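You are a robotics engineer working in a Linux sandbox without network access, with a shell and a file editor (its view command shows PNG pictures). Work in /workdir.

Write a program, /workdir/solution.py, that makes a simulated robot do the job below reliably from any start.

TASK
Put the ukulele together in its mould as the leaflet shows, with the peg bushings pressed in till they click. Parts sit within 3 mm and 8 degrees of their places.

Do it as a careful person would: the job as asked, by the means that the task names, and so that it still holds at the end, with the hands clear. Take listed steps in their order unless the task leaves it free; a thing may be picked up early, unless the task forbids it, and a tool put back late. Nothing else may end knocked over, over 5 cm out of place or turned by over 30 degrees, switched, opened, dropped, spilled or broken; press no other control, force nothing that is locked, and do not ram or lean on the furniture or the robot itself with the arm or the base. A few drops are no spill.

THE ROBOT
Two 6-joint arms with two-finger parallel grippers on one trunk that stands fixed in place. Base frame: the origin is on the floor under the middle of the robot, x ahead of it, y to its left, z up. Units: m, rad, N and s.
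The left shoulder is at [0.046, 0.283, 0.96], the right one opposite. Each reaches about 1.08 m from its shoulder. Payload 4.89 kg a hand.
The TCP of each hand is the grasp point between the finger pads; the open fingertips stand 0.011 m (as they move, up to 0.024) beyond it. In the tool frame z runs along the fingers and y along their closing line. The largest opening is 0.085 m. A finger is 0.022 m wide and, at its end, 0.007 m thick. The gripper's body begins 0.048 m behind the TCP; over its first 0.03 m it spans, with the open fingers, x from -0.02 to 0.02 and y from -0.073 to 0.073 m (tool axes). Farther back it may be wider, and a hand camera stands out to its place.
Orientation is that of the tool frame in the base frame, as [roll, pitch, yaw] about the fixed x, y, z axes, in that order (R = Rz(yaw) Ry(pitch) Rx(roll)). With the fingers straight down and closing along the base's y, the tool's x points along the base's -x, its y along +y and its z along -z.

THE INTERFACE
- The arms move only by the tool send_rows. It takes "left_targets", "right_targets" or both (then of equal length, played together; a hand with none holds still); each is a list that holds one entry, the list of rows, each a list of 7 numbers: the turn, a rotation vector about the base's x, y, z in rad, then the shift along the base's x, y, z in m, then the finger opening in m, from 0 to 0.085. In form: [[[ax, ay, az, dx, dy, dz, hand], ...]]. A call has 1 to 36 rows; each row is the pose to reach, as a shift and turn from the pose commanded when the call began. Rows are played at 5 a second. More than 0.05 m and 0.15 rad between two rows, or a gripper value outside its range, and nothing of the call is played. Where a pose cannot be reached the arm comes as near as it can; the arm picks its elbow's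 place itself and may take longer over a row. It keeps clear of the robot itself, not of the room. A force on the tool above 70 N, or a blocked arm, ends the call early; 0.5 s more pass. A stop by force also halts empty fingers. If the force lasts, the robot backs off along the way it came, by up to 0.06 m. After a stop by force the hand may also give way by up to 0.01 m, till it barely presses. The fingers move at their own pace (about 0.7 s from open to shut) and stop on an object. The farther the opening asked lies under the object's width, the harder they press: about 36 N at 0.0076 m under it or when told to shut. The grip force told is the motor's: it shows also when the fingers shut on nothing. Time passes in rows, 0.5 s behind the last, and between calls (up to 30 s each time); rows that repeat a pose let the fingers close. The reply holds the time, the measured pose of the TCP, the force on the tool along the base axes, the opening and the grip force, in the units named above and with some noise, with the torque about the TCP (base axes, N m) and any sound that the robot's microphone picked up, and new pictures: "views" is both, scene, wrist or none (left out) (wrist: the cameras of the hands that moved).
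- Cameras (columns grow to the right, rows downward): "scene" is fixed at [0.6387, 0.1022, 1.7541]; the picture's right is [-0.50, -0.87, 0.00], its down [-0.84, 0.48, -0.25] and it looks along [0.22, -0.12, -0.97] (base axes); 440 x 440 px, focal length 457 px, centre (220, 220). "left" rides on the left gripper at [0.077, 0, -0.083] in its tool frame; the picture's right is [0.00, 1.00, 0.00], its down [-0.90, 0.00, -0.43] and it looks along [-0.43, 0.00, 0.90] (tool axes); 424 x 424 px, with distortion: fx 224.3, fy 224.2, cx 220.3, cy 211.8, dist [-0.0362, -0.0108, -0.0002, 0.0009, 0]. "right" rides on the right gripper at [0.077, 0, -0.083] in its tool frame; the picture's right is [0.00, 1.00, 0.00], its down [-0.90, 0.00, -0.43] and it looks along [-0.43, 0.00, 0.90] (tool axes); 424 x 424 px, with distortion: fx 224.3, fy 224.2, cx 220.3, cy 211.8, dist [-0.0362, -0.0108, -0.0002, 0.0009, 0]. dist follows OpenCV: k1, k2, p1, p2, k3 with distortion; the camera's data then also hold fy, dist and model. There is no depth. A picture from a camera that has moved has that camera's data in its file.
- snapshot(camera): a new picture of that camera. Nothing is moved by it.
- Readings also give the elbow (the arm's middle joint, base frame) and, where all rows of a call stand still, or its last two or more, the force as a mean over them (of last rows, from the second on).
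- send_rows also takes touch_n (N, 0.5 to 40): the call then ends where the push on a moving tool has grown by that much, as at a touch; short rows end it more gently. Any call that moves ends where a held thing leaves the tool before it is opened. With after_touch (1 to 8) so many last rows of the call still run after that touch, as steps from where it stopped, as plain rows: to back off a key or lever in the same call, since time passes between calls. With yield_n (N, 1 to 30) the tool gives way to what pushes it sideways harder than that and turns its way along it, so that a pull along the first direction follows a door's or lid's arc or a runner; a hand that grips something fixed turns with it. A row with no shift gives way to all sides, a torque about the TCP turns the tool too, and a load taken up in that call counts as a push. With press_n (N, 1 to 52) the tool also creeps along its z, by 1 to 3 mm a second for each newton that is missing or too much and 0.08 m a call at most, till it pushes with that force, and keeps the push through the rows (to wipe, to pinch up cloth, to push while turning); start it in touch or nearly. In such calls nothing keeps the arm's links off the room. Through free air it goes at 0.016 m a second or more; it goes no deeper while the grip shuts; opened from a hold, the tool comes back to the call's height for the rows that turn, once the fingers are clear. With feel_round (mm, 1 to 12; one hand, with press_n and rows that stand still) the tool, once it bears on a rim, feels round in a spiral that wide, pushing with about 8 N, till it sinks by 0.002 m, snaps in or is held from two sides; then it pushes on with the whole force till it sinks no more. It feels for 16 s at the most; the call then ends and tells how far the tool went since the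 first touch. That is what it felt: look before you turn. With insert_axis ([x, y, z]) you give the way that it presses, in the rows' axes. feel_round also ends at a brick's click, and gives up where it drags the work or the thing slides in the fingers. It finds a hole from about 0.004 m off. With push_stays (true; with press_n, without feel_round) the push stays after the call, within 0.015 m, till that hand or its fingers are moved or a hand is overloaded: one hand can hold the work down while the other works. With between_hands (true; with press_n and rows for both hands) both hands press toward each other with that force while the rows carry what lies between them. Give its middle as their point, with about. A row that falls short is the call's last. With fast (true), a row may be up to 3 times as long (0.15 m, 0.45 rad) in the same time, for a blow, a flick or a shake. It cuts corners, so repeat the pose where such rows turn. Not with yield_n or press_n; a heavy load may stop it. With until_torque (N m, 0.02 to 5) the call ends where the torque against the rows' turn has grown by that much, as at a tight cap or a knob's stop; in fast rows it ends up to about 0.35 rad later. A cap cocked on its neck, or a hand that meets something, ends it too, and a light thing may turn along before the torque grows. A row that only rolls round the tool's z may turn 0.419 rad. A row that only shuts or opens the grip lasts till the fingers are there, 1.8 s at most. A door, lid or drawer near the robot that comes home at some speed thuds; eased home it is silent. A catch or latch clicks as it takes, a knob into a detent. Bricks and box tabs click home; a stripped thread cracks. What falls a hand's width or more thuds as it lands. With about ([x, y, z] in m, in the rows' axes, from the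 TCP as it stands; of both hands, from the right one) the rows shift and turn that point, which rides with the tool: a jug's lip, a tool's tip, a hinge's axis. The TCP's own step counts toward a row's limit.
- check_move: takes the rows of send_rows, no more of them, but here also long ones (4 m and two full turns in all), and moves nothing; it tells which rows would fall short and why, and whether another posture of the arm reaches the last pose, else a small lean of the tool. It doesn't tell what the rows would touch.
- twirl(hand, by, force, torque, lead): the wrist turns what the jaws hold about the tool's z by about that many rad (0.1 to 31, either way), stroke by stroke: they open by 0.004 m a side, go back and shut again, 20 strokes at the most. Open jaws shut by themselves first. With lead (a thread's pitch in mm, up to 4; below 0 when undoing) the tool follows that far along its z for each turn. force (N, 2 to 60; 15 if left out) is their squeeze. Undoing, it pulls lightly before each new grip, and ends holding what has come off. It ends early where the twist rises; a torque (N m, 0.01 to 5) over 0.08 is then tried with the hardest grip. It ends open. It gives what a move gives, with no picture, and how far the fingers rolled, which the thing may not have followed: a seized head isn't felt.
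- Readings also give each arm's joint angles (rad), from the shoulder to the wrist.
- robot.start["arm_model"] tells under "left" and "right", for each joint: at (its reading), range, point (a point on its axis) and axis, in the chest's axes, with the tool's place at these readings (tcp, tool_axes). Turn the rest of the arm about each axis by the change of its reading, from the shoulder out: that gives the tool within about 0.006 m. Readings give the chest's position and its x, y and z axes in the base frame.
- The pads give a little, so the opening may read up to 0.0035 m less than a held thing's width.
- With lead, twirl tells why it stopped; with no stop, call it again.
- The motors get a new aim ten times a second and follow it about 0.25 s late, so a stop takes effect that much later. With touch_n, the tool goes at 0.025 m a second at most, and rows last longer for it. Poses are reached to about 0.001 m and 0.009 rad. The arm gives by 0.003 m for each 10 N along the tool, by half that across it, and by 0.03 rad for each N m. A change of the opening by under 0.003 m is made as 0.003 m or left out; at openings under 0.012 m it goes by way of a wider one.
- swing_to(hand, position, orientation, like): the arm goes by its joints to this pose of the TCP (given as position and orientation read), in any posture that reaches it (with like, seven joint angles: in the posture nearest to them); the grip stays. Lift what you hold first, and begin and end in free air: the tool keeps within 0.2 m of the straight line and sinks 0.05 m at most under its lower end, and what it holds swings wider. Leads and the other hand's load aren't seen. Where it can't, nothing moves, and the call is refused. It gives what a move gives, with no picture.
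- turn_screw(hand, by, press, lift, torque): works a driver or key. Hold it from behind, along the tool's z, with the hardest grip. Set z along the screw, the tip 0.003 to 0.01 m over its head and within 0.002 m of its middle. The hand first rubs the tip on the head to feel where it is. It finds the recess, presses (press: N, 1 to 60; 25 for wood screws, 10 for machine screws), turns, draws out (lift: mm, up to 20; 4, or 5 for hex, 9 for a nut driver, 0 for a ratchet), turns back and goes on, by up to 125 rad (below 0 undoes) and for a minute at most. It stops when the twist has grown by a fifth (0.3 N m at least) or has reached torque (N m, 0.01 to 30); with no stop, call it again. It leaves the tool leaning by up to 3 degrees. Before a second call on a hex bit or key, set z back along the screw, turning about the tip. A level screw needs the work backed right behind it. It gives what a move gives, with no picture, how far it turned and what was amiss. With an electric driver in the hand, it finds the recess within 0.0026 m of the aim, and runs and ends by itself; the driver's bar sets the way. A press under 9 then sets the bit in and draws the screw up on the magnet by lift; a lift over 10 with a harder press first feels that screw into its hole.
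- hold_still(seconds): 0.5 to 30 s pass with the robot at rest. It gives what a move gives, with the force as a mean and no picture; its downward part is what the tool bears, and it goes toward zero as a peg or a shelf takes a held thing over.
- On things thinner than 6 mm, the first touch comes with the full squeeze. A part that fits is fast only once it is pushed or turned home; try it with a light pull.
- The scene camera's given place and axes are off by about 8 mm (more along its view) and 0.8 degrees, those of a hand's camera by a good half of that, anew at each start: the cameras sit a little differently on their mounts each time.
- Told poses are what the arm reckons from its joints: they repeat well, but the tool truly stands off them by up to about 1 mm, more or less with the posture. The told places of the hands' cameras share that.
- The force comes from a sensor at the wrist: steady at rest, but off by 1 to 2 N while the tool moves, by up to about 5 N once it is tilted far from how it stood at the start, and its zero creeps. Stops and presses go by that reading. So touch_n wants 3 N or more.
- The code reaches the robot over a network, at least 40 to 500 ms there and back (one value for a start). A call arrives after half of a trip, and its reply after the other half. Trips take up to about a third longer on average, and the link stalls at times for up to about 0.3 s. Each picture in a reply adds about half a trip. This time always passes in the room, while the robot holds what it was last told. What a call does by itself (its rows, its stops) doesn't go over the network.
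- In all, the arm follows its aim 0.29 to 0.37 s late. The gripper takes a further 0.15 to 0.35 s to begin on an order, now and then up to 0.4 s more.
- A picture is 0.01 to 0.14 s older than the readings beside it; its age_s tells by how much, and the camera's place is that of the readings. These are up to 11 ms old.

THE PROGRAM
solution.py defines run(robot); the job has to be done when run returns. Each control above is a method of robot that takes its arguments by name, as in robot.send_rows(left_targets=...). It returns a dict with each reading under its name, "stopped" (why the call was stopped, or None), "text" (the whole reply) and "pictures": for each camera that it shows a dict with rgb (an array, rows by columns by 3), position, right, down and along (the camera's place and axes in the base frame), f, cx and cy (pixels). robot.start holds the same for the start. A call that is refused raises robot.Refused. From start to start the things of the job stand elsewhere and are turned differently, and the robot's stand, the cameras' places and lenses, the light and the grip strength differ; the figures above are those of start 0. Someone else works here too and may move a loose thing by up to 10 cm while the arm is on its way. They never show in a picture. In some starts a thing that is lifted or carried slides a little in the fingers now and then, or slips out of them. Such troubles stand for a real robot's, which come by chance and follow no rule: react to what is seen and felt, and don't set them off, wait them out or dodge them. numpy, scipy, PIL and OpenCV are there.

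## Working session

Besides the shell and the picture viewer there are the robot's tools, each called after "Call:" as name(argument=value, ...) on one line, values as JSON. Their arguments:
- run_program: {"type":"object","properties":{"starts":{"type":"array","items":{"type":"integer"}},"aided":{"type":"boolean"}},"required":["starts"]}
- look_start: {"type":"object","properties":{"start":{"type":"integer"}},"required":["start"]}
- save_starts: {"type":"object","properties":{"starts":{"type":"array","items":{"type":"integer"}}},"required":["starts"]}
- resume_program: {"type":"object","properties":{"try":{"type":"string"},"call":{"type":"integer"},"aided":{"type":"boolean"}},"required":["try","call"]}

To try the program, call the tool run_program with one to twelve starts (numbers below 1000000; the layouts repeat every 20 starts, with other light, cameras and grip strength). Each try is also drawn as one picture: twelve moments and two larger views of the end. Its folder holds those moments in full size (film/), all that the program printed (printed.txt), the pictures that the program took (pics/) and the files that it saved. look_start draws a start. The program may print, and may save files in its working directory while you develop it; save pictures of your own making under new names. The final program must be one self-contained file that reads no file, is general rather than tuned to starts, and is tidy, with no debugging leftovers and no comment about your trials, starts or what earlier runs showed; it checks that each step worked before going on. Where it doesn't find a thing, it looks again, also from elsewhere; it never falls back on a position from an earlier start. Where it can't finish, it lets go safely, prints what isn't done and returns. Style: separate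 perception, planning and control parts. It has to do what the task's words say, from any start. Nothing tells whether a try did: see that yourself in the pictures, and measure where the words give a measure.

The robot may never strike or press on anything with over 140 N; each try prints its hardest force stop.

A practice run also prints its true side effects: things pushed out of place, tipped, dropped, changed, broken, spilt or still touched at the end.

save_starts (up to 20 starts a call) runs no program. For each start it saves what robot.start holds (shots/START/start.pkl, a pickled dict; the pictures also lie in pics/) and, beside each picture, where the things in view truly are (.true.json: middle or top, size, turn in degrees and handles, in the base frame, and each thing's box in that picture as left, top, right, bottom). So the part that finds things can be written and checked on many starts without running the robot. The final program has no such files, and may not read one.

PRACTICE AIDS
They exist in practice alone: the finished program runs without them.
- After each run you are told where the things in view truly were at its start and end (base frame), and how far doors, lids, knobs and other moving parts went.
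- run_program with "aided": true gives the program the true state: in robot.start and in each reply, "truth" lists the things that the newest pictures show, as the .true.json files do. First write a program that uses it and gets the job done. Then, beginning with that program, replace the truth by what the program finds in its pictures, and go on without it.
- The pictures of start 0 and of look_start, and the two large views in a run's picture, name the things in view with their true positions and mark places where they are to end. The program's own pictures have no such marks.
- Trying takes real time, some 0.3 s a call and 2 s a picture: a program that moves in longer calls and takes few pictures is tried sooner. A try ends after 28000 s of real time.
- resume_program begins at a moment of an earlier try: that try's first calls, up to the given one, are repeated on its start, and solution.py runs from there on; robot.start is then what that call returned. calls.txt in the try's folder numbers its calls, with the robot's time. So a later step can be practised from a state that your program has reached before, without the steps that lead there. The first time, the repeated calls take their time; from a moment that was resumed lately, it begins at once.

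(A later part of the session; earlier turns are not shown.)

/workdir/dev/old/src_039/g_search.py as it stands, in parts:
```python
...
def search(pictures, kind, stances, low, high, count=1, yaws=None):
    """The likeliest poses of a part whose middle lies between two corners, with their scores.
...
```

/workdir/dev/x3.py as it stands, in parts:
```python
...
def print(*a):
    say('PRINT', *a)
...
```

```bash
cd /workdir/dev; for s in 8 9 11; do ./ev.sh 045_216 $s | cut -c1-200 | tail -12; done; cat ev.sh; ls /workdir/runs/045_start216; cat src/f_picture.py; cat fd.py
```

```text
STEP 8 peg bushing call 304 t 713.2 cpu 144 MB 358
 plan left peg bushing [ 812.4 -159.6 758.8] yaw-0.6 up[-0. 0. 1.] | A [0 0] w12 lean26 az-61 | A [0 0] w12 lean26 az-30 call 304
 sight moved [-0.49 -0.6 -0.14] [0.09 0.13 0.04] ('truth', [1.2, 0.6, 0.2], 2, 0)
 lower True [-0.23 0.17 8.94]
 ! heard: snap
STEP 9 peg bushing call 324 t 756.5 cpu 145 MB 380
 plan left peg bushing [ 812.3 -123.4 758.7] yaw0.5 up[-0. 0. 1.] | A [0 0] w12 lean26 az-59 | A [0 0] w12 lean26 az-30 call 324
 FORCED 0.1987911757470358
PRINT peg bushing: the part slipped out of the fingers
 SLIP peg bushing after 7.3 s [-1.9 86.1 6.4] call 333
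 found 1.08 peg bushing [809.7 -38.2 759.3] yaw-0.1 up[-0. -0. 1.] False TRUTH [] cpu 8 call 341
 plan left peg bushing [809.7 -38.2 759.3] yaw-0.1 up[-0. -0. 1.] | A [0 0] w12 lean26 az-45 | A [0 0] w12 lean26 az-30 call 341
 sight moved [-0.78 -0.59 -0.41] [ 0.07 0.18 -0.05] ('truth', [1.3, 0.1, -0.5], 2, 0)
 lower True [ 0.61 -0.23 8.95]
 ! heard: snap
STEP 11 peg bushing call 498 t 1245.1 cpu 363 MB 540
 plan left peg bushing [ 811.7 -224.5 758.7] yaw0.6 up[-0. 0. 1.] | A [0 0] w12 lean26 az-59 | A [0 0] w12 lean26 az-30 call 498
 sight moved [-0.89 -0.14 -0.07] [0.1 0.11 0.03] ('truth', [22.2, 27.4, -21.3], 0, 0)
 lower True [ 0.11 -0.76 9.28]
#!/bin/bash
# ev.sh run_start step : events of one step
awk "/^STEP $2 /{f=1;print;next} /^STEP/{f=0} f" /workdir/runs/${1/_/_start}/trace.txt | grep -vE "^   (${3:-measure|relocate|settle|fingers|push|feel})" | sed -E 's/ +/ /g; s/ around \[[^]]*\]//' | cut -c1-${4:-190}
calls.txt
cases.pkl
film
film.png
fit00.png
fit01.png
fit02.png
fit03.png
fit04.png
fit05.png
fit06.png
fit07.png
fit08.png
fit09.png
fit10.png
fit11.png
fit12.png
fit13.png
fit14.png
fit15.png
fit16.png
fit17.png
fit18.png
fit19.png
log.pkls
pics
printed.txt
solution.py
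start.pkl
state00.pkl
state01.pkl
state02.pkl
state03.pkl
state04.pkl
state05.pkl
state06.pkl
state07.pkl
state08.pkl
state09.pkl
state10.pkl
state11.pkl
state12.pkl
state13.pkl
state14.pkl
state15.pkl
state16.pkl
state17.pkl
state18.pkl
state19.pkl
trace.txt


# ======================================================================================
# Perception
# ======================================================================================

EDGE_NOISE = 0.5


def told_pose(data):
    axes = np.transpose([data["right"], data["down"], data["along"]])
    return Pose(data["position"], Rotation.from_matrix(axes).as_matrix())


class Picture:
    """A picture with its lens and the pose of its camera (x right, y down, z ahead)."""

    def __init__(self, data, camera, tool=None, opening=None):
        self.camera, self.tool, self.opening = camera, tool, opening
        self.rgb = np.asarray(data["rgb"], np.float32)
        self.log = np.log(cv2.GaussianBlur(self.rgb, (0, 0), 0.6) + 12)
        self.focal = np.array([data["f"], data.get("fy", data["f"])])
        self.centre = np.array([data["cx"], data["cy"]]) - 0.5
        self.distortion = np.array(data.get("dist", np.zeros(5)), float)
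        self.clear = np.ones(self.rgb.shape[:2], np.uint8)

    def pixels(self, points):
        """Where points, given in the camera's frame, show in the picture."""
        depth = np.maximum(points[..., 2], 5 * MM)
        x, y = points[..., 0] / depth, points[..., 1] / depth
        k1, k2, p1, p2, k3 = self.distortion
        r = np.minimum(x * x + y * y, 3.0)
        gain = 1 + r * (k1 + r * (k2 + r * k3))
        bent = np.stack([x * gain + 2 * p1 * x * y + p2 * (r + 2 * x * x),
                         y * gain + p1 * (r + 2 * y * y) + 2 * p2 * x * y], -1)
        return bent * self.focal + self.centre

    def aim(self, mount):
        """Places the camera of a hand's picture on its mount, and hides the hand."""
        self.camera = self.tool @ mount
        self.clear[:] = 1
        self.hide(self.tool, hand_pieces(self.opening))

    def twin(self, uncovered=False):
        """A copy in which other things can be hidden."""
        other = copy(self)
        other.clear = self.clear | uncovered
        return other

    def project(self, points):
        return self.pixels(self.camera.inv(points))

    def hide(self, pose, pieces, margin=2):
        """Notes that these pieces cover what lies behind them."""
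        placed = self.camera.inv @ pose
        for piece in pieces:
            points = placed(piece)
            points = points[points[:, 2] > 0.01]
            if len(points) > 2:
                outline = cv2.convexHull(np.int32(np.rint(self.pixels(points))))
                cv2.fillConvexPoly(self.clear, outline, 0)
                cv2.polylines(self.clear, [outline], True, 0, 2 * margin + 1)

    def sample(self, image, pixels, how=cv2.INTER_LINEAR):
        grid = np.asarray(pixels, np.float32).reshape(len(pixels), -1, 2)
        values = cv2.remap(image, grid, None, how)
        return values.reshape(pixels.shape[:-1] + image.shape[2:])

    def shows(self, pixels):
        size = np.array(self.clear.shape[::-1])
        inside = np.all((pixels > 4) & (pixels < size - 5), -1)
        return inside & (self.sample(self.clear, pixels, cv2.INTER_NEAREST) > 0)

    def view_of(self, point):
        """How well a point shows: 0 if not at all, more from near and from above."""
        sight = self.camera.p - point
        return float(self.shows(self.project(point[None]))[0] * unit(sight)[2] ** 2 / np.linalg.norm(sight))

    def normals(self, edges, placed):
        """The pixels of the edges of a part (placed in the camera's frame) and their normals."""
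        at = self.pixels(placed(edges.point))
        along = self.pixels(placed(edges.point + edges.tangent * 0.2 * MM)) - at
        out = self.pixels(placed(edges.point + edges.outward * 0.2 * MM)) - at
        normal = unit(along[:, ::-1] * (1, -1))
        return at, normal * np.where(np.sum(normal * out, 1) < 0, -1, 1)[:, None]

    def find_edges(self, at, normal, tint, span):
        """Looks along each normal for a step of the right tint.

        Returns how far out each step lies, in pixels, and a weight that is 0 where none is.
        """
        offsets = np.arange(-span - 1.5, span + 1.6, 0.5)
        line = at[:, None] + offsets[None, :, None] * normal[:, None]
        side = normal[:, None, ::-1] * (0.7, -0.7)
        colour = sum(self.sample(self.rgb, line + k * side, cv2.INTER_CUBIC) for k in (-1, 0, 1)) / 3
        log = np.log(np.maximum(colour, 0) + 12)
        change = log[:, :-4] - log[:, 4:]
        right_way = np.einsum("nkc,nc->nk", change, tint)
        right_way += ~tint.any(1)[:, None] * np.abs(change).mean(2)
        slope = np.linalg.norm(colour[:, :-4] + colour[:, 1:-3] - colour[:, 3:-1] - colour[:, 4:], axis=2)
        offsets = offsets[2:-2]
        peak = (slope[:, 1:-1] >= slope[:, :-2]) & (slope[:, 1:-1] > slope[:, 2:])
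        merit = np.sqrt(np.maximum(right_way[:, 1:-1], 0)) * peak
        merit *= np.exp(-0.5 * (offsets[1:-1] / (0.8 * span)) ** 2)
        best = np.argmax(merit, 1) + 1
        rows = np.arange(len(at))
        low, mid, high = (slope[rows, best + k] for k in (-1, 0, 1))
        between = 0.25 * (low - high) / np.minimum(low - 2 * mid + high, -1e-6)
        weight = np.clip((right_way[rows, best] - 0.04) / 0.12, 0, 1) * peak[rows, best - 1]
        return offsets[best] + np.clip(between, -0.25, 0.25), weight


@dataclass
class Fit:
    """What a fit found: its values, the share of edges matched and how sure the values are."""
    values: np.ndarray
    match: float
    seen: int
    spread: np.ndarray


def fit_edges(views, prior, spans=(5, 3, 2, 1.5, 1.5), start=None):
    """Finds the values that lay model edges on the edges in pictures.

    Each view is (picture, shape, place), where place(values) is the pose of the shape in
    that camera's frame. The values are expected near 0, give or take 'prior'.
    """
    prior = np.asarray(prior, float)
    values = np.zeros(len(prior)) if start is None else np.array(start, float)
    free = np.flatnonzero(prior > 0)
    spread = prior.copy()
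    for span in spans:
        slopes, offsets, weights = [np.zeros((0, len(free)))], [np.zeros(0)], [np.zeros(0)]
        for picture, shape, place in views:
            placed = place(values)
            edges = shape(placed.inv.p)
            edges = edges.only(picture.shows(picture.pixels(placed(edges.point))))
            if not len(edges.point):
                continue
            at, normal = picture.normals(edges, placed)
            offset, weight = picture.find_edges(at, normal, edges.tint, span)
            steps = np.eye(len(prior))[free] * 1e-5
            moved = [picture.pixels(place(values + step)(edges.point)) - at for step in steps]
            slopes.append(np.einsum("pnk,nk->np", np.reshape(moved, (-1, len(at), 2)), normal) / 1e-5)
            offsets.append(offset)
            weights.append(weight)
        slope, offset, weight = map(np.concatenate, (slopes, offsets, weights))
        step = np.zeros(len(free))
        for softness in (1.0, 0.5, 0.3, 0.25, 0.25):
            miss = offset - slope @ step
            trust = weight / (1 + (miss / (softness * span)) ** 2) ** 2 / EDGE_NOISE ** 2
            normal_matrix = slope.T @ (slope * trust[:, None]) + np.diag(prior[free] ** -2)
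            step = np.linalg.solve(normal_matrix,
                                   slope.T @ (trust * offset) - values[free] / prior[free] ** 2)
        values[free] += step
        spread[free] = np.sqrt(np.diag(np.linalg.inv(normal_matrix)))
    matched = (np.abs(offset - slope @ step) < 0.8) & (weight > 0.2)
    return Fit(values, float(matched.sum() / max(len(matched), 1)), len(matched), spread)
import re,glob,sys,numpy as np,collections
D=collections.defaultdict(lambda:([],[]))
for f in sorted(sum([glob.glob(f'/workdir/runs/{p}/trace.txt') for p in sys.argv[1:]],[])):
    last=None
    rows={}
    for l in open(f):
        m=re.match(r'\s+found ([\d.]+) ([a-z ]+) \[([^\]]*)\].*TRUTH \[\(\[([^\]]*)\].*call (\d+)',l)
        if not m: continue
        s=float(m[1]); p=np.array(m[3].split(),float); t=np.array(m[4].split(','),float)
        if m[5] not in rows or s>rows[m[5]][0]: rows[m[5]]=(s,m[2],np.linalg.norm((p-t)[:2]),abs(p-t)[2])
    for s,k,d,dz in rows.values(): D[k][int(d>8)].append(s)
for k,(t,f) in D.items():
    print(k,'true n%d lowest'%len(t),np.sort(t)[:7],'false n%d highest'%len(f),np.sort(f)[::-1][:9])
```

```bash
cd /workdir/dev; cat src/s_arm.py; cat rec.py
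```

```text
# ======================================================================================
# Control
# ======================================================================================

class Trouble(Exception):
    """A step did not go as planned."""


class Arm:
    """One arm with its gripper and camera. If it 'holds' a part, 'held_at' is the pose at which it last had it."""

    def __init__(self, robot, side):
        self.robot, self.side = robot, side
        self.offset = np.zeros(3)
        self.model = Kinematics(robot.start, side)
        self.read(robot.start)
        self.mount = self.told_mount = self.pose.inv @ told_pose(robot.start["pictures"][side])
        self.aim, self.asked = self.pose, min(self.opening, WIDEST)
        self.holds, self.held_at, self.free_moves = False, self.pose, 0
        self.dice = np.random.default_rng(0)

    def correct(self, offset):
        """Adds the offset to all readings, so that both arms agree on where things are."""
        self.offset = self.offset + offset
        self.pose, self.aim = self.pose.shifted(offset), self.aim.shifted(offset)

    def read(self, reply):
        R = Rotation.from_euler("xyz", reply[f"{self.side}_orientation"]).as_matrix()
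        self.pose = Pose(reply[f"{self.side}_position"] + self.offset, R)
        self.opening = reply[f"{self.side}_gripper_width"]
        self.force = np.array(reply[f"{self.side}_force"])
        self.reply = reply

    def play(self, poses, **options):
        """Sends the poses as rows. Returns why the arm stopped early, or None."""
        for first in range(0, len(poses), 36):
            part = poses[first:first + 36]
            rows = [[*map(float, turn_vector(pose.R @ self.aim.R.T)), *map(float, pose.p - self.aim.p),
                     float(self.asked)] for pose in part]
            try:
                self.read(self.robot.send_rows(**{f"{self.side}_targets": [rows]}, **options))
            except self.robot.Refused as refusal:
                raise Trouble(f"a move was refused: {refusal}") from refusal
            stopped = self.reply["stopped"]
            if not stopped and "out of reach" in self.reply["text"] and self.pose.apart(part[-1])[0] > 3 * MM:
                stopped = "the arm fell short"
            if stopped and "row's line" in stopped:
                way = unit(part[-1].p - self.aim.p)
                self.aim = self.aim.shifted(way * (way @ (self.pose.p - self.aim.p)))
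            else:
                self.aim = self.pose if stopped or "press_n" in options else part[-1]
            if stopped or "press_n" in options:
                self.free_moves = 0
            is_parted = "left the tool" in (stopped or "")
            if is_parted or self.opening > 1.2 * MM:
                self.held_at = self.pose
            if self.holds and (is_parted or self.opening < 1.2 * MM):
                self.holds = False
                raise Trouble("the part slipped out of the fingers")
            if is_parted:
                nearest = np.argmin([np.dot(self.pose.apart(pose), (1, 0.3)) for pose in part])
                return self.play(poses[first + nearest:], **options)
            if stopped:
                return stopped
        return None

    def move(self, poses, rest=1):
        """Moves through free air. Where the arm comes to rest shows what it truly aims at."""
        stopped = self.play(poses + poses[-1:] * rest)
        if stopped:
            raise Trouble(stopped)
        distance, angle = self.aim.apart(self.pose)
        self.free_moves = 1 if distance > 1.3 * MM or angle > 0.7 * DEG else min(self.free_moves + 1, 8)
        self.aim = self.aim.toward(self.pose, 1 / self.free_moves)

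    def go(self, target, pace=0.03):
        self.move(straight(self.aim, target, pace))

    def sidle(self, target):
        """Goes to a pose near by: up, across and down."""
        level = max(self.aim.p[2], target.p[2])
        first, last = self.aim.at_height(level), target.at_height(level)
        rise = straight(self.aim, first, 0.008) + [first] if level > self.aim.p[2] + MM else []
        sink = [last] + straight(last, target, 0.012) if level > target.p[2] + 3 * MM else [target]
        self.move(rise + straight(first, last, 0.02) + sink)

    def bulk(self, load=()):
        """Points on the hand, as wide as it is and as it will be, and on what it holds."""
        openings = {round(self.opening / MM), round(max(self.asked, self.opening * bool(len(load))) / MM)}
        return np.concatenate([*(part for opening in openings for part in hand_cloud(opening)),
                               np.reshape(load, (-1, 3))])

    def fly(self, target, relief):
        """Takes the empty hand to the target, well over everything."""
        self.move(high_route(self.model, relief, self.aim, target, self.bulk()))

    def settle(self, target, keys, play, along=None):
        """Brings the keys, points in the tool frame, within play of their places, seen from above.

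        The motors stop anywhere within half a millimetre of their aim, so the arm steps aside
        and back till it stops well. With 'along', only the miss in that direction counts.
        """
        counted = np.diag([1.0, 1, 0]) if along is None else np.outer(along, along)
        for attempt in range(8):
            misses = (self.pose(keys) - target(keys)) @ counted
            allowed = play * (1 + attempt / 8)
            if np.linalg.norm(misses, axis=1).max() < allowed:
                return
            if np.linalg.norm(misses - misses.mean(0), axis=1).max() > 0.55 * allowed:
                spin = -np.sign(self.model.posture(target)[5]) * self.dice.uniform(0.015, 0.03)
                self.move([Pose(target.p, turn(Z * spin) @ target.R), target], rest=0)
            else:
                aim = Pose(target(keys).mean(0) - self.pose.R @ keys.mean(0), self.aim.R)
                aside = heading(self.dice.uniform(0, 2 * np.pi)) if along is None else along * self.dice.choice((-1, 1))
                self.move([aim.shifted(aside * self.dice.uniform(1.5, 2.5) * MM), aim], rest=0)

    def feel(self, step, force=3.0, pace=0.004):
        """Moves by step till the tool meets something. Returns whether it did."""
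        stopped = self.play(straight(self.aim, self.aim.shifted(step), pace), touch_n=force)
        if stopped and "as much as was asked" not in stopped:
            raise Trouble(stopped)
        return bool(stopped)

    def push(self, force, rows, end=None):
        """Presses straight down for so many rows, and meanwhile turns to the end pose. Returns what was heard."""
        end = (end or self.aim).at_height(self.aim.p[2])
        self.play([self.aim.toward(end, (k + 1) / rows) for k in range(rows)], press_n=force, insert_axis=[0, 0, -1])
        self.aim = end.at_height(self.pose.p[2])
        return self.reply.get("heard") or ""

    def ease_off(self):
        """Takes back a push, which leaves the arm aiming deeper than it stands."""
        self.push(1, 9)

    def feel_round(self, width_mm, force=8.0):
        """Searches for a hole from where the tool bears on its rim."""
        self.play([self.aim] * 2, press_n=force, feel_round=width_mm, insert_axis=[0, 0, -1])

    def fingers(self, opening):
        self.asked, self.holds = float(np.clip(opening, 0, WIDEST)), self.holds and not opening
        self.play([self.aim] * 2)

    def loosen(self):
        """Opens the fingers just enough to let go."""
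        self.fingers(max(self.opening + RELEASE_GAP, 0.012))

    def look(self):
        shot = self.robot.snapshot(camera=self.side)["pictures"][self.side]
        self.pose = told_pose(shot).shifted(self.offset) @ self.told_mount.inv
        picture = Picture(shot, None, self.pose, self.opening)
        picture.aim(self.mount)
        return picture


# ---- dev: recorder, state, overlays
import pickle, time, traceback, os, sys
from PIL import Image, ImageDraw
np.set_printoptions(suppress=True, linewidth=200, precision=2)
class Recorder:
    def __init__(self, robot, base=0):
        self.robot, self.start, self.Refused, self.log, self.base, self.t = robot, robot.start, robot.Refused, [], base, 0
    def __getattr__(self, name):
        def call(**kw):
            reply = getattr(self.robot, name)(**kw)
            with open('log.pkls', 'ab') as f: pickle.dump((name, kw, reply), f)
            self.log.append((name, kw, {k: v for k, v in reply.items() if k != 'pictures'})); self.t = reply.get('t', self.t)
            extra = [l for l in reply['text'].split('\n') if not l.startswith(('t:', 'left', 'right', 'chest')) and l.strip()]
            extra = [l for l in extra if 'as much as was asked' not in l and 'picture' not in l.lower() and not l.startswith('stops so far')]
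            if extra and name != 'snapshot': say('   !', ' '.join(extra)[:300])
            return reply
        return call
    @property
    def n(self): return self.base + len(self.log)
    def save(self):
        pickle.dump(self.start, open('start.pkl', 'wb'))
OUT = []; ROBOT = [None]
def say(*a):
    line = ' '.join(str(x) for x in a); OUT.append(line); open('trace.txt', 'a').write(line + '\n')
KINDS = {k.name: k for k in Bench.SEARCH_ORDER + [MOULD, NECK.stand]}
KINDS['riser'], KINDS['riser2'] = SOUNDBOARD.stand, FRETBOARD.stand
def pack(o):
    if isinstance(o, Kind): return ('#kind', 'riser2' if o is FRETBOARD.stand else o.name)
    if isinstance(o, Picture): return ('#album', {k: pack(v) for k, v in o.__dict__.items() if k not in ('log', 'rgb')}, o.rgb.astype(np.uint8))
    if isinstance(o, Recorder): return ('#robot',)
    if type(o).__name__ in ('Pose', 'Arm', 'Kinematics', 'Bench', 'Thing', 'Job'):
        return ('#obj', type(o).__name__, {k: pack(v) for k, v in o.__dict__.items() if k not in ('reply', 'hold', 'tries')})
    if isinstance(o, dict): return {pack(k): pack(v) for k, v in o.items()}
    if isinstance(o, list): return [pack(v) for v in o]
    return o
def unpack(o, robot):
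    if isinstance(o, tuple) and o and isinstance(o[0], str) and o[0].startswith('#'):
        if o[0] == '#kind': return KINDS[o[1]]
        if o[0] == '#robot': return robot
        if o[0] == '#album':
            x = object.__new__(Picture); x.__dict__.update(unpack(o[1], robot)); x.rgb = np.float32(o[2]); x.log = np.log(cv2.GaussianBlur(x.rgb, (0, 0), 0.6) + 12); return x
        x = object.__new__(globals()[o[1]]); x.hold = None; x.free_moves = 0; x.holds = x.astray = x.confirmed = False
        x.__dict__.update({k: unpack(v, robot) for k, v in o[2].items()})
        if o[1] == 'Bench' and not hasattr(x, 'homes'):
            old = x.things; x.__init__(x.mould); x.things = []
            for t in old: x.add(t) if not t.seated else x.things.append(t)
        if o[1] == 'Bench': x.tries = []
        if o[1] == 'Job':
            x.models = {s: a.model for s, a in x.arms.items()}
            for m in x.models.values(): m.floor = x.bench.floor
        return x
    if isinstance(o, dict): return {unpack(k, robot): unpack(v, robot) for k, v in o.items()}
    if isinstance(o, list): return [unpack(v, robot) for v in o]
    return o
FITS = []
def overlay_image(pic, shape, pose, size=330):
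    placed = pic.camera.inv @ pose; e = shape(placed.inv.p); al = pic.pixels(placed(e.point))
    al = al[np.all((al > 0) & (al < 424), 1)]
    e = e.only(pic.shows(pic.pixels(placed(e.point)))); at = np.zeros((0, 2)); ok = []
    if len(e.point):
        at, n = pic.normals(e, placed); off, w = pic.find_edges(at, n, e.tint, 1.5); ok = (abs(off) < .8) & (w > .2)
    if not len(al): al = np.array([[0, 0], [423, 423.]])
    c, r = (al.min(0) + al.max(0)) / 2, max(np.ptp(al, axis=0).max() / 2 + 8, 26); s = size / (2 * r)
    M = np.array([[s, 0, size / 2 - s * c[0]], [0, s, size / 2 - s * c[1]]])
    o = cv2.warpAffine(pic.rgb, M, (size, size), flags=cv2.INTER_CUBIC)
    im = Image.fromarray((255 * (np.clip(o, 0, 255) / 255) ** .7).astype(np.uint8)); d = ImageDraw.Draw(im)
    for p, k in zip(at @ M[:, :2].T + M[:, 2], ok): d.ellipse([p[0] - 1, p[1] - 1, p[0] + 1, p[1] + 1], fill=(0, 255, 255) if k else (255, 0, 255))
    return im
_refit = refit
def refit(shape, pose, pivot, pictures, prior, spans=(4, 2.5, 1.5, 1.5), start=None):
    out, fit = _refit(shape, pose, pivot, pictures, prior, spans, start)
    who = sys._getframe(1).f_code.co_name
    if who.startswith(('measure', 'relocate')):
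        say('  ', who, fit.values * 1e3, 'm%.2f a%.2f n%d' % (fit.match, agreement(pictures[-1], shape, out), fit.seen))
        for pic in pictures:
            im = overlay_image(pic, shape, out); ImageDraw.Draw(im).text((2, 2), '%s %.2f' % (who, fit.match), fill='yellow'); FITS.append(im)
    return out, fit
def flush(name):
    if FITS:
        M = Image.new('RGB', (330 * min(len(FITS), 5), 330 * ((len(FITS) + 4) // 5)))
        for k, im in enumerate(FITS): M.paste(im, (330 * (k % 5), 330 * (k // 5)))
        M.save(name + '.png'); FITS.clear()
_feel, _settle, _fingers = Arm.feel, Arm.settle, Arm.fingers
def feel(self, step, force=3.0, pace=0.004):
    p = self.pose; r = _feel(self, step, force, pace)
    say('   feel', force, 'asked %.1f' % (step[2] * 1e3), 'went', (self.pose.p - p.p) * 1e3, r, 'F', self.force, 'w', self.opening, *['h %.2f' % (1e3 * (self.pose(hand_cloud(8)[0])[:, 2].min() - s(BUSHING.corners)[:, 2].max())) for s in ROBOT[1:]]); return r
def settle(self, target, keys, play, along=None):
    n = self.robot.n; _settle(self, target, keys, play, along)
    say('   settle', self.robot.n - n, ((self.pose(keys) - target(keys)) * 1e3).ravel())
def fingers(self, opening):
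    _fingers(self, opening); say('   fingers', round(opening * 1e3, 1), self.opening * 1e3, 'F', self.force)
Arm.feel, Arm.settle, Arm.fingers = feel, settle, fingers
def begin(robot, state=None):
    robot = ROBOT[0] = Recorder(robot)
    if state:
        n, o = pickle.load(open(state, 'rb')); robot.base = n
        return robot, unpack(o, robot)
    job = Job(robot); job.survey()
    say('missing', [k.name for k in Bench.SEARCH_ORDER if job.bench.missing(k)])
    return robot, job
def checkpoint(robot, job, k):
    pickle.dump((robot.n, pack(job)), open('state%02d.pkl' % k, 'wb'))
_round = Arm.feel_round
def feel_round(self, *a, **k):
    p = self.pose; t = self.robot.t; _round(self, *a, **k); say('   round', a, 'went', (self.pose.p - p.p) * 1e3, 'F', self.force, 'dt %.1f' % (self.robot.t - t))
Arm.feel_round = feel_round
_push = Arm.push
def push(self, *a, **k):
    p = self.pose; r = _push(self, *a, **k); say('   push', a[:2], 'went', (self.pose.p - p.p) * 1e3, 'F', self.force, r); return r
Arm.push = push
_lower = Job.lower
def lower(self, step, seat, width):
    r = _lower(self, step, seat, width); say('   lower', r, seat.inv(self.hold.pose.p) * 1e3); return r
Job.lower = lower

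def gd(g, pose):
    T = pose @ g.tool; return '%s %s w%d lean%.0f az%.0f' % ('A' if T.R[2, 0] > 0 else 'B', np.round(g.tool.inv(g.point)[0] * 1e3) if g.cost else np.round(g.pinch.point[:2]), g.pinch.width, np.degrees(np.arccos(-.99999*T.R[2, 2])), np.degrees(bearing(T.R[:, 2])))
def pd(t): return '%s %s yaw%.1f up%s' % (t.kind.name, (t.middle * 1e3).round(1), np.degrees(bearing(t.pose.R[:, 1])) - 90, t.pose.R[2].round(2))
_fit = Job.fit
def fit(self, step, thing, host, plan):
    say('  plan', plan.side, pd(thing), '|', gd(plan.fetch or plan.grip, thing.pose), '|', gd(plan.grip, plan.goal), 'call', self.robot.n); _fit(self, step, thing, host, plan)
Job.fit = fit
_ferry, _shove = Job.ferry, Job.shove
def td(T): return 'lean%.0f az%.0f' % (np.degrees(np.arccos(-.99999*T.R[2, 2])), np.degrees(bearing(T.R[:, 2])))
def ferry(self, arm, brace, plan):
    say('  ferry', pd(brace), td(plan.tool), 'roll%.0f' % np.degrees(np.arcsin(abs(plan.tool.R[2, 1]))), 'call', self.robot.n); _ferry(self, arm, brace, plan)
def shove(self, arm, brace, poses, drags=False):
    say('  drag' if drags else '  shove', arm.side, pd(brace), td(poses[0]), (poses[-1].p - poses[0].p) * 1e3, 'call', self.robot.n); _shove(self, arm, brace, poses, drags)
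Job.ferry, Job.shove = ferry, shove
_sight = Job.sight
def sight(self):
    before = self.hold.pose; kind = self.hold.thing.kind; arm = self.hold.arm
    try: return _sight(self)
    finally:
        after = self.hold.pose; T = [t for t in self.robot.log[-1][2].get('truth', []) if kind.name.split()[-1] in t['name']]
        m0, m1 = before(kind.middle), after(kind.middle); T = sorted(T, key=lambda t: np.linalg.norm(t['centre'] - m0))[:1]
        say('   sight moved', (m1 - m0) * 1e3, np.degrees(turn_vector(after.R @ before.R.T)), *[('truth', np.round((t['centre'] - m1) * 1e3, 1).tolist(), t['tilt'], round(np.degrees(after.tilt))) for t in T])
Job.sight = sight

CASES = []
_look = Arm.look
def look(self):
    p = _look(self); p.call = len(self.robot.log) - 1; return p
Arm.look = look
def frozen(o):
    if isinstance(o, Picture): return ('#pic', getattr(o, 'call', None), pack(o.camera), pack(o.tool), o.opening, np.packbits(o.clear))
    if isinstance(o, Step): return ('#step', o.kind.name, o.place)
    if isinstance(o, list): return [frozen(v) for v in o]
    if isinstance(o, Shape) or callable(o) and not isinstance(o, Pose): return None
    return pack(o)
def cased(f):
    def g(*a):
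        n = len(CASES); args = [frozen(v) for v in a]; r = f(*a); CASES.append((f.__name__, STEP[0], args, pack(r))); return r
    g.__name__ = f.__name__; return g
STEP = [0]
measure_held, measure_host, measure_seated, relocate = map(cased, (measure_held, measure_host, measure_seated, relocate))
_save = Recorder.save
def save(self):
    _save(self); pickle.dump(CASES, open('cases.pkl', 'wb'))
Recorder.save = save
def truth_of(robot, kind, near):
    T = [t for m, _, r in robot.log[-6:] if m == 'snapshot' for t in r.get('truth', []) if kind.name.split()[-1] in t['name'].split()[-1]]
    return [(np.round(np.array(t['centre']) * 1e3).tolist(), t['yaw'], t['tilt']) for t in sorted(T, key=lambda t: np.linalg.norm((t['centre'] - near)[:2]))[:1]]
_rediscover = rediscover
def rediscover(pictures, kind, bench, last, seat, reach, propped=False):
    t0 = time.process_time(); r = _rediscover(pictures, kind, bench, last, seat, reach, propped); around = last(kind.middle)
    CASES.append(('rediscover', STEP[0], [frozen(pictures), pack(kind), pack(bench.things), pack(last), pack(seat), reach, propped], pack(r[1])))
    say('   found %.2f' % r[0], r[1] and pd(r[1]), r[1] and r[1].astray, 'TRUTH', truth_of(ROBOT[0], kind, r[1].middle if r[1] else around), 'around', around * 1e3, 'cpu %.0f' % (time.process_time() - t0), 'call', ROBOT[0].n)
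    if r[1]:
        im = overlay_image(pictures[0], r[1].shape, r[1].pose); ImageDraw.Draw(im).text((2, 2), 'found %.2f' % r[0], fill='yellow'); FITS.append(im)
    return r
_pinch = Job.pinch
def pinch(self, arm, *a):
    _pinch(self, arm, *a); self.robot.pinched = (self.robot.t, arm.pose.p)
Job.pinch = pinch
_let_go = Job.let_go
def let_go(self, planner):
    t, p = self.robot.__dict__.get('pinched', (0, 0)); arm = self.arms[self.working]
    if self.hold and not self.hold.arm.holds: say('  SLIP', planner.kind.name, 'after %.1f s' % (self.robot.t - t), (arm.held_at.p - p) * 1e3, 'call', self.robot.n)
    return _let_go(self, planner)
Job.let_go = let_go
_detour = Planner.detour
def detour(self):
    t0 = time.process_time(); plan = _detour(self)
    say('  detour', pd(self.thing), plan and (plan.side, gd(plan.grip, self.thing.pose), gd(plan.grip, plan.goal), pd(Thing(self.kind, plan.goal))), 'cpu %.0f' % (time.process_time() - t0)); return plan
Planner.detour = detour
_rock = Job.rock_in
def rock_in(self, step, seat, short):
    r = _rock(self, step, seat, short); say('   rock', r, seat.inv(self.hold.pose.p) * 1e3); return r
Job.rock_in = rock_in
_press_home = Job.press_home
def press_home(self, arm, seat):
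    ROBOT[1:] = [seat]
    try: _press_home(self, arm, seat)
    finally: del ROBOT[1:]
Job.press_home = press_home
```

```bash
cd /workdir/dev; ./ev.sh 045_216 11 zzz 230 | tail -30; echo; ./ev.sh 045_216 9 zzz 230 | tail -16; grep -n "fingers\|feel" /workdir/runs/045_start216/trace.txt | wc -l
```

```text
STEP 11 peg bushing call 498 t 1245.1 cpu 363 MB 540
 plan left peg bushing [ 811.7 -224.5 758.7] yaw0.6 up[-0. 0. 1.] | A [0 0] w12 lean26 az-59 | A [0 0] w12 lean26 az-30 call 498
 relocate [-0.55 -0.2 0.09 -0. -0. 0. ] m1.00 a1.00 n45
 feel 4 asked -9.7 went [ 0.1 0. -8.9] False F [-0.3 -0.2 0.9] w 0.0196
 fingers 0.0 12.8 F [-0.3 -0.4 1.2]
 measure_held [ 0.12 -0.07 0. 0.05 -1.8 0.05] m1.00 a1.00 n28
 sight moved [-0.89 -0.14 -0.07] [0.1 0.11 0.03] ('truth', [22.2, 27.4, -21.3], 0, 0)
 measure_host [-0.69 1.44 -0.58 -0.14 2.02 -5.7 ] m0.95 a0.93 n168
 settle 0 [-0.03 0.2 0.38]
 feel 3 asked -13.2 went [ 0.5 -0.8 -13.2] False F [ 0. -1. 0.6] w 0.0128
 lower True [ 0.11 -0.76 9.28]
 fingers 18.8 18.8 F [-0.1 -1. 0.8]
 fingers 7.5 8.0 F [-0.8 -1.2 3.1]
 feel 3.0 asked -8.0 went [0. 0.2 0. ] True F [-0.2 -0.9 1.4] w 0.008 h 5.95
 fingers 14.0 14.0 F [ 0.2 -1. 0.5]
 fingers 7.5 8.0 F [-0.2 -1. 0.7]
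 feel 3.0 asked -8.0 went [ 0. -0.1 -4.1] True F [ 0.1 -1.1 1.5] w 0.008 h 1.95
 fingers 14.0 14.0 F [ 0.1 -1.1 0.6]
 measure_host [-0.1 1.04 -0.68 -0.12 1.5 -0.32] m0.97 a0.96 n163
 measure_seated [ 0.38 -0.42 0.15 -0.01 0.06 0. ] m1.00 a1.00 n32

 sight moved [-0.78 -0.59 -0.41] [ 0.07 0.18 -0.05] ('truth', [1.3, 0.1, -0.5], 2, 0)
 measure_host [-0.21 1.02 -0.32 -0.26 2.05 -3.5 ] m0.96 a1.00 n156
 settle 2 [ 0.06 -0.35 -0.35]
 feel 3 asked -13.1 went [ 0.6 0.3 -12.8] False F [ 0.4 -0.8 0.8] w 0.0128
 lower True [ 0.61 -0.23 8.95]
 fingers 18.8 18.4 F [ 0.4 -0.7 0.8]
 fingers 7.5 12.4 F [ 0.3 -0.7 0.9]
 fingers 17.0 17.2 F [ 0.4 -0.8 1. ]
 fingers 7.5 8.0 F [ 0.4 -0.7 0.5]
 feel 3.0 asked -8.0 went [-0.1 -0.1 -2.6] True F [ 0.3 -0.7 1.4] w 0.008 h 1.64
 ! heard: snap
 push (34, 9) went [ 0.4 -0.7 -2.3] F [-6.5 -3.5 36.8] snap
 push (1, 9) went [-0.1 0.6 1.1] F [ 1.3 -0.7 0.8] 
 fingers 14.0 14.0 F [ 0.5 -0.7 0.8]
 measure_host [-1.04 1.17 -0.39 -0.09 1.66 -1.77] m0.92 a0.93 n158
 measure_seated [ 0.2 -0.14 0.19 0.05 -0.2 0. ] m1.00 a1.00 n33
204
```

```bash
cd /workdir/runs; python3 - <<'E'
import re,glob,numpy as np,collections
rows=[]
for f in sorted(glob.glob('04*/trace.txt')+glob.glob('039*/trace.txt')):
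    cur=[];step=None
    for l in open(f):
        if l.startswith('STEP') or 'plan ' in l:
            if cur: rows.append((f[:12],step,cur)); cur=[]
            if l.startswith('STEP'): step=l.split()[1]
        m=re.search(r'feel 3.0.* h (-?[\d.]+)',l)
        if m: cur.append(float(m[1]))
        m=re.search(r'push \((\d\d), 9\).*\] (\w*)$',l.rstrip())
        if l.strip().startswith(('push (34','push (40','push (46')): cur.append('S' if 'snap' in l else 'p')
    if cur: rows.append((f[:12],step,cur))
simple=[c[0] for _,_,c in rows if len(c)==2 and c[1]=='S']
print(len(simple),np.percentile(simple,[0,5,25,50,75,95,100]))
for r in rows:
    if not(len(r[2])==2 and r[2][1]=='S'): print(r)
E
```

```text
Traceback (most recent call last):
  File "<stdin>", line 15, in <module>
numpy._core._exceptions._UFuncNoLoopError: ufunc 'subtract' did not contain a loop with signature matching types (dtype('<U32'), dtype('<U32')) -> None
```

```bash
cd /workdir/runs; python3 - <<'E'
import re,glob,numpy as np,collections
rows=[]
for f in sorted(glob.glob('04*/trace.txt')):
    cur=[];step=None
    for l in open(f):
        if l.startswith('STEP') or 'plan ' in l:
            if cur: rows.append((f[:12],step,cur)); cur=[]
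            if l.startswith('STEP'): step=l.split()[1]
        m=re.search(r'feel 3.0.* h (-?[\d.]+)',l)
        if m: cur.append(float(m[1]))
        if l.strip().startswith(('push (34','push (40','push (46')): cur.append('S' if 'snap' in l else 'p')
    if cur: rows.append((f[:12],step,cur))
rows=[r for r in rows if isinstance(r[2][0],float)]
simple=[c[0] for _,_,c in rows if len(c)==2 and c[1]=='S']
print(len(simple),np.percentile(simple,[0,5,25,50,75,95,100]))
for r in rows:
    if not(len(r[2])==2 and r[2][1]=='S'): print(r)
E
```

```text
101 [0.66 0.83 1.18 1.47 1.74 2.15 5.68]
('042_start163', '10', [1.89, 'p', 1.77, 'S'])
('042_start171', '9', [6.65, 'p', 6.56, 'p', 6.3, 'p'])
('044_start187', '8', [5.75, 6.25, 5.55])
('044_start192', '10', [4.97, 4.87, 5.17])
('044_start192', '10', [4.94, 1.44])
('044_start199', '8', [5.22, 1.7])
('044_start199', '10', [6.05, 2.05])
('044_start203', '8', [6.38, 6.08, 6.23])
('044_start203', '8', [6.17, 6.17, 6.14])
('044_start203', '8', [6.27, 5.97, 5.76])
('044_start203', '9', [6.63, 6.83, 6.2])
('044_start203', '9', [6.1, 6.7, 6.69])
('044_start203', '9', [1.92, 'p', 1.99, 'S'])
('044_start203', '10', [1.9, 'p', 2.1, 'S'])
('045_start212', '11', [5.57, 5.56, 1.66])
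('045_start213', '11', [4.32, 'p', 1.86])
('045_start213', '11', [3.41, 'p', 1.52])
('045_start213', '11', [0.58, 'p', 0.88, 'p', 0.96, 'p'])
('045_start213', '11', [1.97, 'p', 1.17, 'p', -1.63])
('045_start216', '11', [5.95, 1.95])
```

```bash
cd /workdir/dev; cat tk.py | head -30; cat src/a_base.py | sed -n 1,200p; grep -n "PALER\|REDDER\|WARMER" src/c_edges.py | head; cat src/g_search.py
```

```text
# dev toolkit
import sys,os,pickle,glob
for f in sorted(glob.glob('/workdir/dev/src/*.py')): exec(compile(open(f).read(),f,'exec'))
from PIL import Image,ImageDraw
np.set_printoptions(suppress=True,linewidth=200,precision=2)
def told(pic):
    u,_,v=np.linalg.svd(np.array([pic['right'],pic['down'],pic['along']]).T); return Pose(pic['position'],u@v)
def overlay(pic,items,scale=4,pad=15,size=None,gamma=.8):
    """items: (shape, placed in camera frame)"""
    A=[]
    for shape,placed in items:
        e=shape(placed.inv.p); e=e.only(pic.shows(pic.pixels(placed(e.point))))
        if len(e.point)==0: continue
        at,n=pic.normals(e,placed); off,w=pic.find_edges(at,n,e.tint,1.5); A.append((at,(abs(off)<.8)&(w>.2)))
    at=np.concatenate([a for a,_ in A]) if A else np.array([[0,0],[423,423.]]); ok=np.concatenate([a for _,a in A]) if A else np.zeros(2,bool)
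    lo=np.maximum(at.min(0)-pad,0).astype(int); hi=np.minimum(at.max(0)+pad,pic.rgb.shape[0]).astype(int)
    if size: scale=size/(hi-lo).max()
    im=Image.fromarray((255*(pic.rgb/255)**gamma).astype(np.uint8)).crop((*lo,*hi)); im=im.resize((int(im.width*scale),int(im.height*scale)),Image.BICUBIC); d=ImageDraw.Draw(im)
    for p,o in zip((at-lo+.5)*scale,ok): d.ellipse([p[0]-1,p[1]-1,p[0]+1,p[1]+1],fill=(0,255,255) if o else (255,0,255))
    return im
def tile(ims,out,W=1320,names=None):
    x=y=h=0; pos=[]
    for i in ims:
        if x+i.width>W and x>0: x=0;y+=h;h=0
        pos.append((x,y)); x+=i.width; h=max(h,i.height)
    M=Image.new('RGB',(W,y+h))
    for k,(i,p) in enumerate(zip(ims,pos)):
        M.paste(i,p)
        if names: ImageDraw.Draw(M).text((p[0]+2,p[1]+2),str(names[k]),fill=(255,255,0))
    M.save(f'/workdir/v/{out}.png')
"""Assembles the soprano ukulele in its mould, in the order of the leaflet.

The file has five parts: geometry, the kit's drawings, perception, planning and control.
Lengths are in metres and angles in radians, except in the drawings, which are in millimetres.
"""
from copy import copy
from dataclasses import dataclass, field
from functools import cached_property, lru_cache
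from itertools import product, takewhile

import cv2
import numpy as np
from scipy.interpolate import CubicSpline
from scipy.sparse import coo_matrix
from scipy.sparse.csgraph import dijkstra
from scipy.spatial import ConvexHull, cKDTree
from scipy.spatial.transform import Rotation

# ======================================================================================
# Geometry
# ======================================================================================

MM = 1e-3
DEG = np.pi / 180
X, Y, Z = np.eye(3)


def unit(v):
    v = np.asarray(v, float)
    return v / np.maximum(np.linalg.norm(v, axis=-1, keepdims=True), 1e-12)


def cross(a, b):
    return np.array([a[1] * b[2] - a[2] * b[1], a[2] * b[0] - a[0] * b[2], a[0] * b[1] - a[1] * b[0]])


def turn(vector):
    """The rotation matrix of a rotation vector."""
    return Rotation.from_rotvec(np.asarray(vector, float)).as_matrix()


def turn_vector(matrix):
    return Rotation.from_matrix(matrix).as_rotvec()


def turn_between(a, b):
    """The least rotation that takes one direction to another."""
    axis = cross(a, b)
    return turn(unit(axis) * np.arctan2(np.linalg.norm(axis), a @ b))


def wrap(angle, period=2 * np.pi):
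    return (angle + period / 2) % period - period / 2


def heading(angle):
    return np.array([np.cos(angle), np.sin(angle), 0.0])


def bearing(vector):
    return float(np.arctan2(vector[1], vector[0]))


class Pose:
    """A rigid placement: position p and rotation matrix R."""

    def __init__(self, p=(0, 0, 0), R=None):
        self.p = np.array(p, float)
        self.R = np.eye(3) if R is None else np.array(R, float)

    @staticmethod
    def level(p, yaw):
        return Pose(p, turn(Z * yaw))

    def __matmul__(self, other):
        return Pose(self.p + self.R @ other.p, self.R @ other.R)

    def __call__(self, points):
        return np.asarray(points) @ self.R.T + self.p

    @property
    def inv(self):
        return Pose(-self.p @ self.R, self.R.T)

    @property
    def yaw(self):
        return bearing(self.R[:, 0])

    @property
    def tilt(self):
        return float(np.arccos(np.clip(self.R[2, 2], -1, 1)))

    def shifted(self, step):
        return Pose(self.p + step, self.R)

    def at_height(self, z):
        return Pose(np.r_[self.p[:2], z], self.R)

    def toward(self, other, share):
        """The pose that lies this share of the way to the other."""
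        return Pose(self.p + (other.p - self.p) * share, turn(turn_vector(other.R @ self.R.T) * share) @ self.R)

    def apart(self, other):
        """The distance and the angle to the other pose."""
        return np.linalg.norm(other.p - self.p), np.linalg.norm(turn_vector(other.R @ self.R.T))

    def nudged(self, twist):
        """This pose shifted along and turned about its own axes."""
        return self @ Pose(twist[:3], turn(twist[3:]))


28:REDDER = np.array([1.0, -1.0, 0.0])
29:WARMER = np.array([0.7, 0.0, -0.7])
30:PALER = 0.6 * (LIGHTER + WARMER)


def refit(shape, pose, pivot, pictures, prior, spans=(4, 2.5, 1.5, 1.5), start=None):
    """Moves the pose about the pivot's axes till the shape lies on its edges in the pictures."""
    local = pivot.inv @ pose
    views = [(picture, shape, lambda twist, eye=picture.camera.inv: eye @ pivot.nudged(twist) @ local)
             for picture in pictures]
    fit = fit_edges(views, prior, spans, start)
    return pivot.nudged(fit.values) @ local, fit


def sureness(across, up, tilt, yaw):
    """A prior for refit, from millimetres and degrees."""
    return np.array([across * MM, across * MM, up * MM, tilt * DEG, tilt * DEG, yaw * DEG])


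class Chart:
    """The edges of some pictures, laid onto level planes over a rectangle of the bench."""

    def __init__(self, pictures, low, high, grain):
        self.pictures, self.grain = pictures, grain
        xs, ys = (np.arange(a, b, grain) for a, b in zip(low[:2], high[:2]))
        self.cells = np.stack(np.meshgrid(xs, ys), -1)

    def plane(self, level):
        """Each picture's log colours on this plane, with how well it sees each cell."""
        coarse = np.dstack([self.cells[::4, ::4], np.full(self.cells[::4, ::4].shape[:2], level)])
        for picture in self.pictures:
            sight = picture.camera.p - coarse
            maps = np.dstack([picture.project(coarse), unit(sight)[..., 2] ** 4]).astype(np.float32)
            maps = cv2.warpAffine(maps, np.array([[4.0, 0, 0], [0, 4, 0]]), self.cells.shape[1::-1],
                                  borderMode=cv2.BORDER_REPLICATE)
            weight = picture.shows(maps[..., :2]) * maps[..., 2]
            if weight.any():
                blur = 0.4 * self.grain * picture.focal[0] / max(sight[0, 0, 2], 0.03)
                yield picture.sample(cv2.GaussianBlur(picture.log, (0, 0), blur), maps[..., :2]), weight

    def slope(self, level, tint):
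        """The direction in which the tint falls off on this plane, of length near 1 at an edge.

        Without a tint either side of an edge may be the lighter, so the direction's angle is doubled.
        """
        total, weights = np.zeros((2, *self.cells.shape[:2]), np.float32), 0.02
        for colours, weight in self.plane(level):
            x, y = (cv2.Sobel(colours, cv2.CV_32F, *way, scale=-1 / 8) for way in ((1, 0), (0, 1)))
            if any(tint):
                fall, faint = np.array([x, y]) @ np.float32(tint), 0.025
            else:
                fall, faint = np.array([x * x - y * y, 2 * x * y]) @ np.ones(3, np.float32), 0.004
            total += fall * (weight / (np.hypot(*fall) + faint))
            weights = weights + weight
        return total / weights


def balanced(edges):
    """A choice of the edges, with shares such that a part's ends count as much as its sides."""
    main = np.linalg.eigh(edges.outward.T @ edges.outward)[1][:, 2]
    is_side = np.abs(edges.outward @ main) > 0.7
    groups = [np.flatnonzero(member) for member in (is_side, ~is_side)]
    groups = [group[::len(group) // 40 + 1] for group in groups]
    shares = [np.full(len(group), 0.5 / max(len(group), 1)) for group in groups]
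    return edges.only(np.concatenate(groups)), np.concatenate(shares)


class Search:
    """Looks for a part whose middle lies between two corners. Edges of 'earlier' pictures don't count."""

    def __init__(self, pictures, kind, low, high, earlier=()):
        self.kind, self.grain = kind, kind.grain * MM
        self.pad = int(kind.radius / self.grain) + 2
        corners = np.subtract(low, self.pad * self.grain), np.add(high, self.pad * self.grain)
        self.now, self.before = (Chart(group, *corners, self.grain) for group in (pictures, earlier))
        self.slopes = {}

    def slope(self, z, tint):
        key = round(z / 0.003) * 0.003, tuple(tint)
        if key not in self.slopes:
            self.slopes[key] = self.now.slope(*key) - self.before.slope(*key)
        return self.slopes[key]

    def best(self, stances, count=1, yaws=None, anyhow=False):
        """The likeliest poses, with their scores.

        A stance is a pose of the part with its middle over the origin; it is tried at the given
        yaws, else at all. With 'anyhow' the part may lie on any ground.
        """
        kind, pad = self.kind, self.pad
        rows, columns = np.array(self.now.cells.shape[:2]) - 2 * pad
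        best, choice, tried = np.full((rows, columns), -1, np.float32), np.zeros((rows, columns), int), []
        for stance in stances:
            edges = (kind.look(stance) if anyhow else kind.shape)(stance.inv(stance.p * Z + Z))
            edges, shares = balanced(edges.only(edges.tint.any(1) | anyhow))
            points, angles = stance(edges.point), np.arctan2(*(edges.outward @ stance.R.T).T[1::-1])
            slopes = [self.slope(z, tint) for z, tint in zip(points[:, 2], edges.tint)]
            arm = np.hypot(*points[:, :2].T).max()
            span = 2 * np.pi / (kind.turns or 1) if stance.tilt < 0.1 else 2 * np.pi
            is_round = arm < 0.008 and abs(stance.R[2, 2]) > 0.9
            for yaw in np.arange(0, span, span if is_round else 1.4 * self.grain / arm) if yaws is None else yaws:
                spin, normals = Pose.level((0, 0, 0), yaw), shares * np.exp(1j * (angles + yaw) * (1 + anyhow))
                score = np.zeros((rows, columns), np.float32)
                for (i, j, _), normal, slope in zip(np.rint(spin(points) / self.grain).astype(int) + pad, normals, slopes):
                    cv2.scaleAdd(slope[0, j:j + rows, i:i + columns], normal.real, score, score)
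                    cv2.scaleAdd(slope[1, j:j + rows, i:i + columns], normal.imag, score, score)
                choice[score > best] = len(tried)
                np.maximum(best, score, out=best)
                tried.append(spin @ stance)
        found = []
        for _ in range(count):
            row, column = np.unravel_index(best.argmax(), best.shape)
            place = self.now.cells[row + pad, column + pad]
            found.append((float(best[row, column]), tried[choice[row, column]].shifted(np.r_[place, 0])))
            cv2.circle(best, (int(column), int(row)), int(min(kind.radius, 0.009) / self.grain) + 1, -1, -1)
        return found


def standing(kind, height, R=np.eye(3)):
    """The stance of a part that is turned by R and rests at this height."""
    return Pose(np.r_[-(R @ kind.middle)[:2], height - (kind.corners @ R[2]).min()], R)


def pivot_of(kind, pose):
    """Level axes at the part's middle."""
    return Pose.level(pose(kind.middle), bearing(pose.R[:, 1]) - np.pi / 2)


def find_mould(scene):
    """The mould's rough pose in the scene camera's picture, and a score that is near 2 if it shows well."""
    eye, along = scene.camera.p, scene.camera.R[:, 2]
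    found, sightings = [], []
    for height in np.arange(0.65, 0.86, 0.05):
        middle = eye + along * (height - eye[2]) / along[2]
        found += Search([scene], HOLLOW, middle - 0.5, middle + 0.5).best([standing(HOLLOW, height)], 10)
    while found and len(sightings) < 3:
        score, pose = max(found, key=lambda entry: entry[0])
        ray = unit(pose(HOLLOW.middle) - eye)
        found = [entry for entry in found if np.linalg.norm(cross(entry[1](HOLLOW.middle) - eye, ray)) > 0.05]
        tries = [pose.shifted(ray * step) for step in np.arange(-0.06, 0.061, 0.02)]
        pose, fit = max((refit(MOULD.shape, start, pivot_of(HOLLOW, start), [scene], sureness(15, 20, 0, 3), (3, 2, 1.5, 1))
                         for start in tries), key=lambda entry: entry[1].match)
        sightings.append((pose, score + fit.match))
    return max(sightings, key=lambda entry: entry[1])
```

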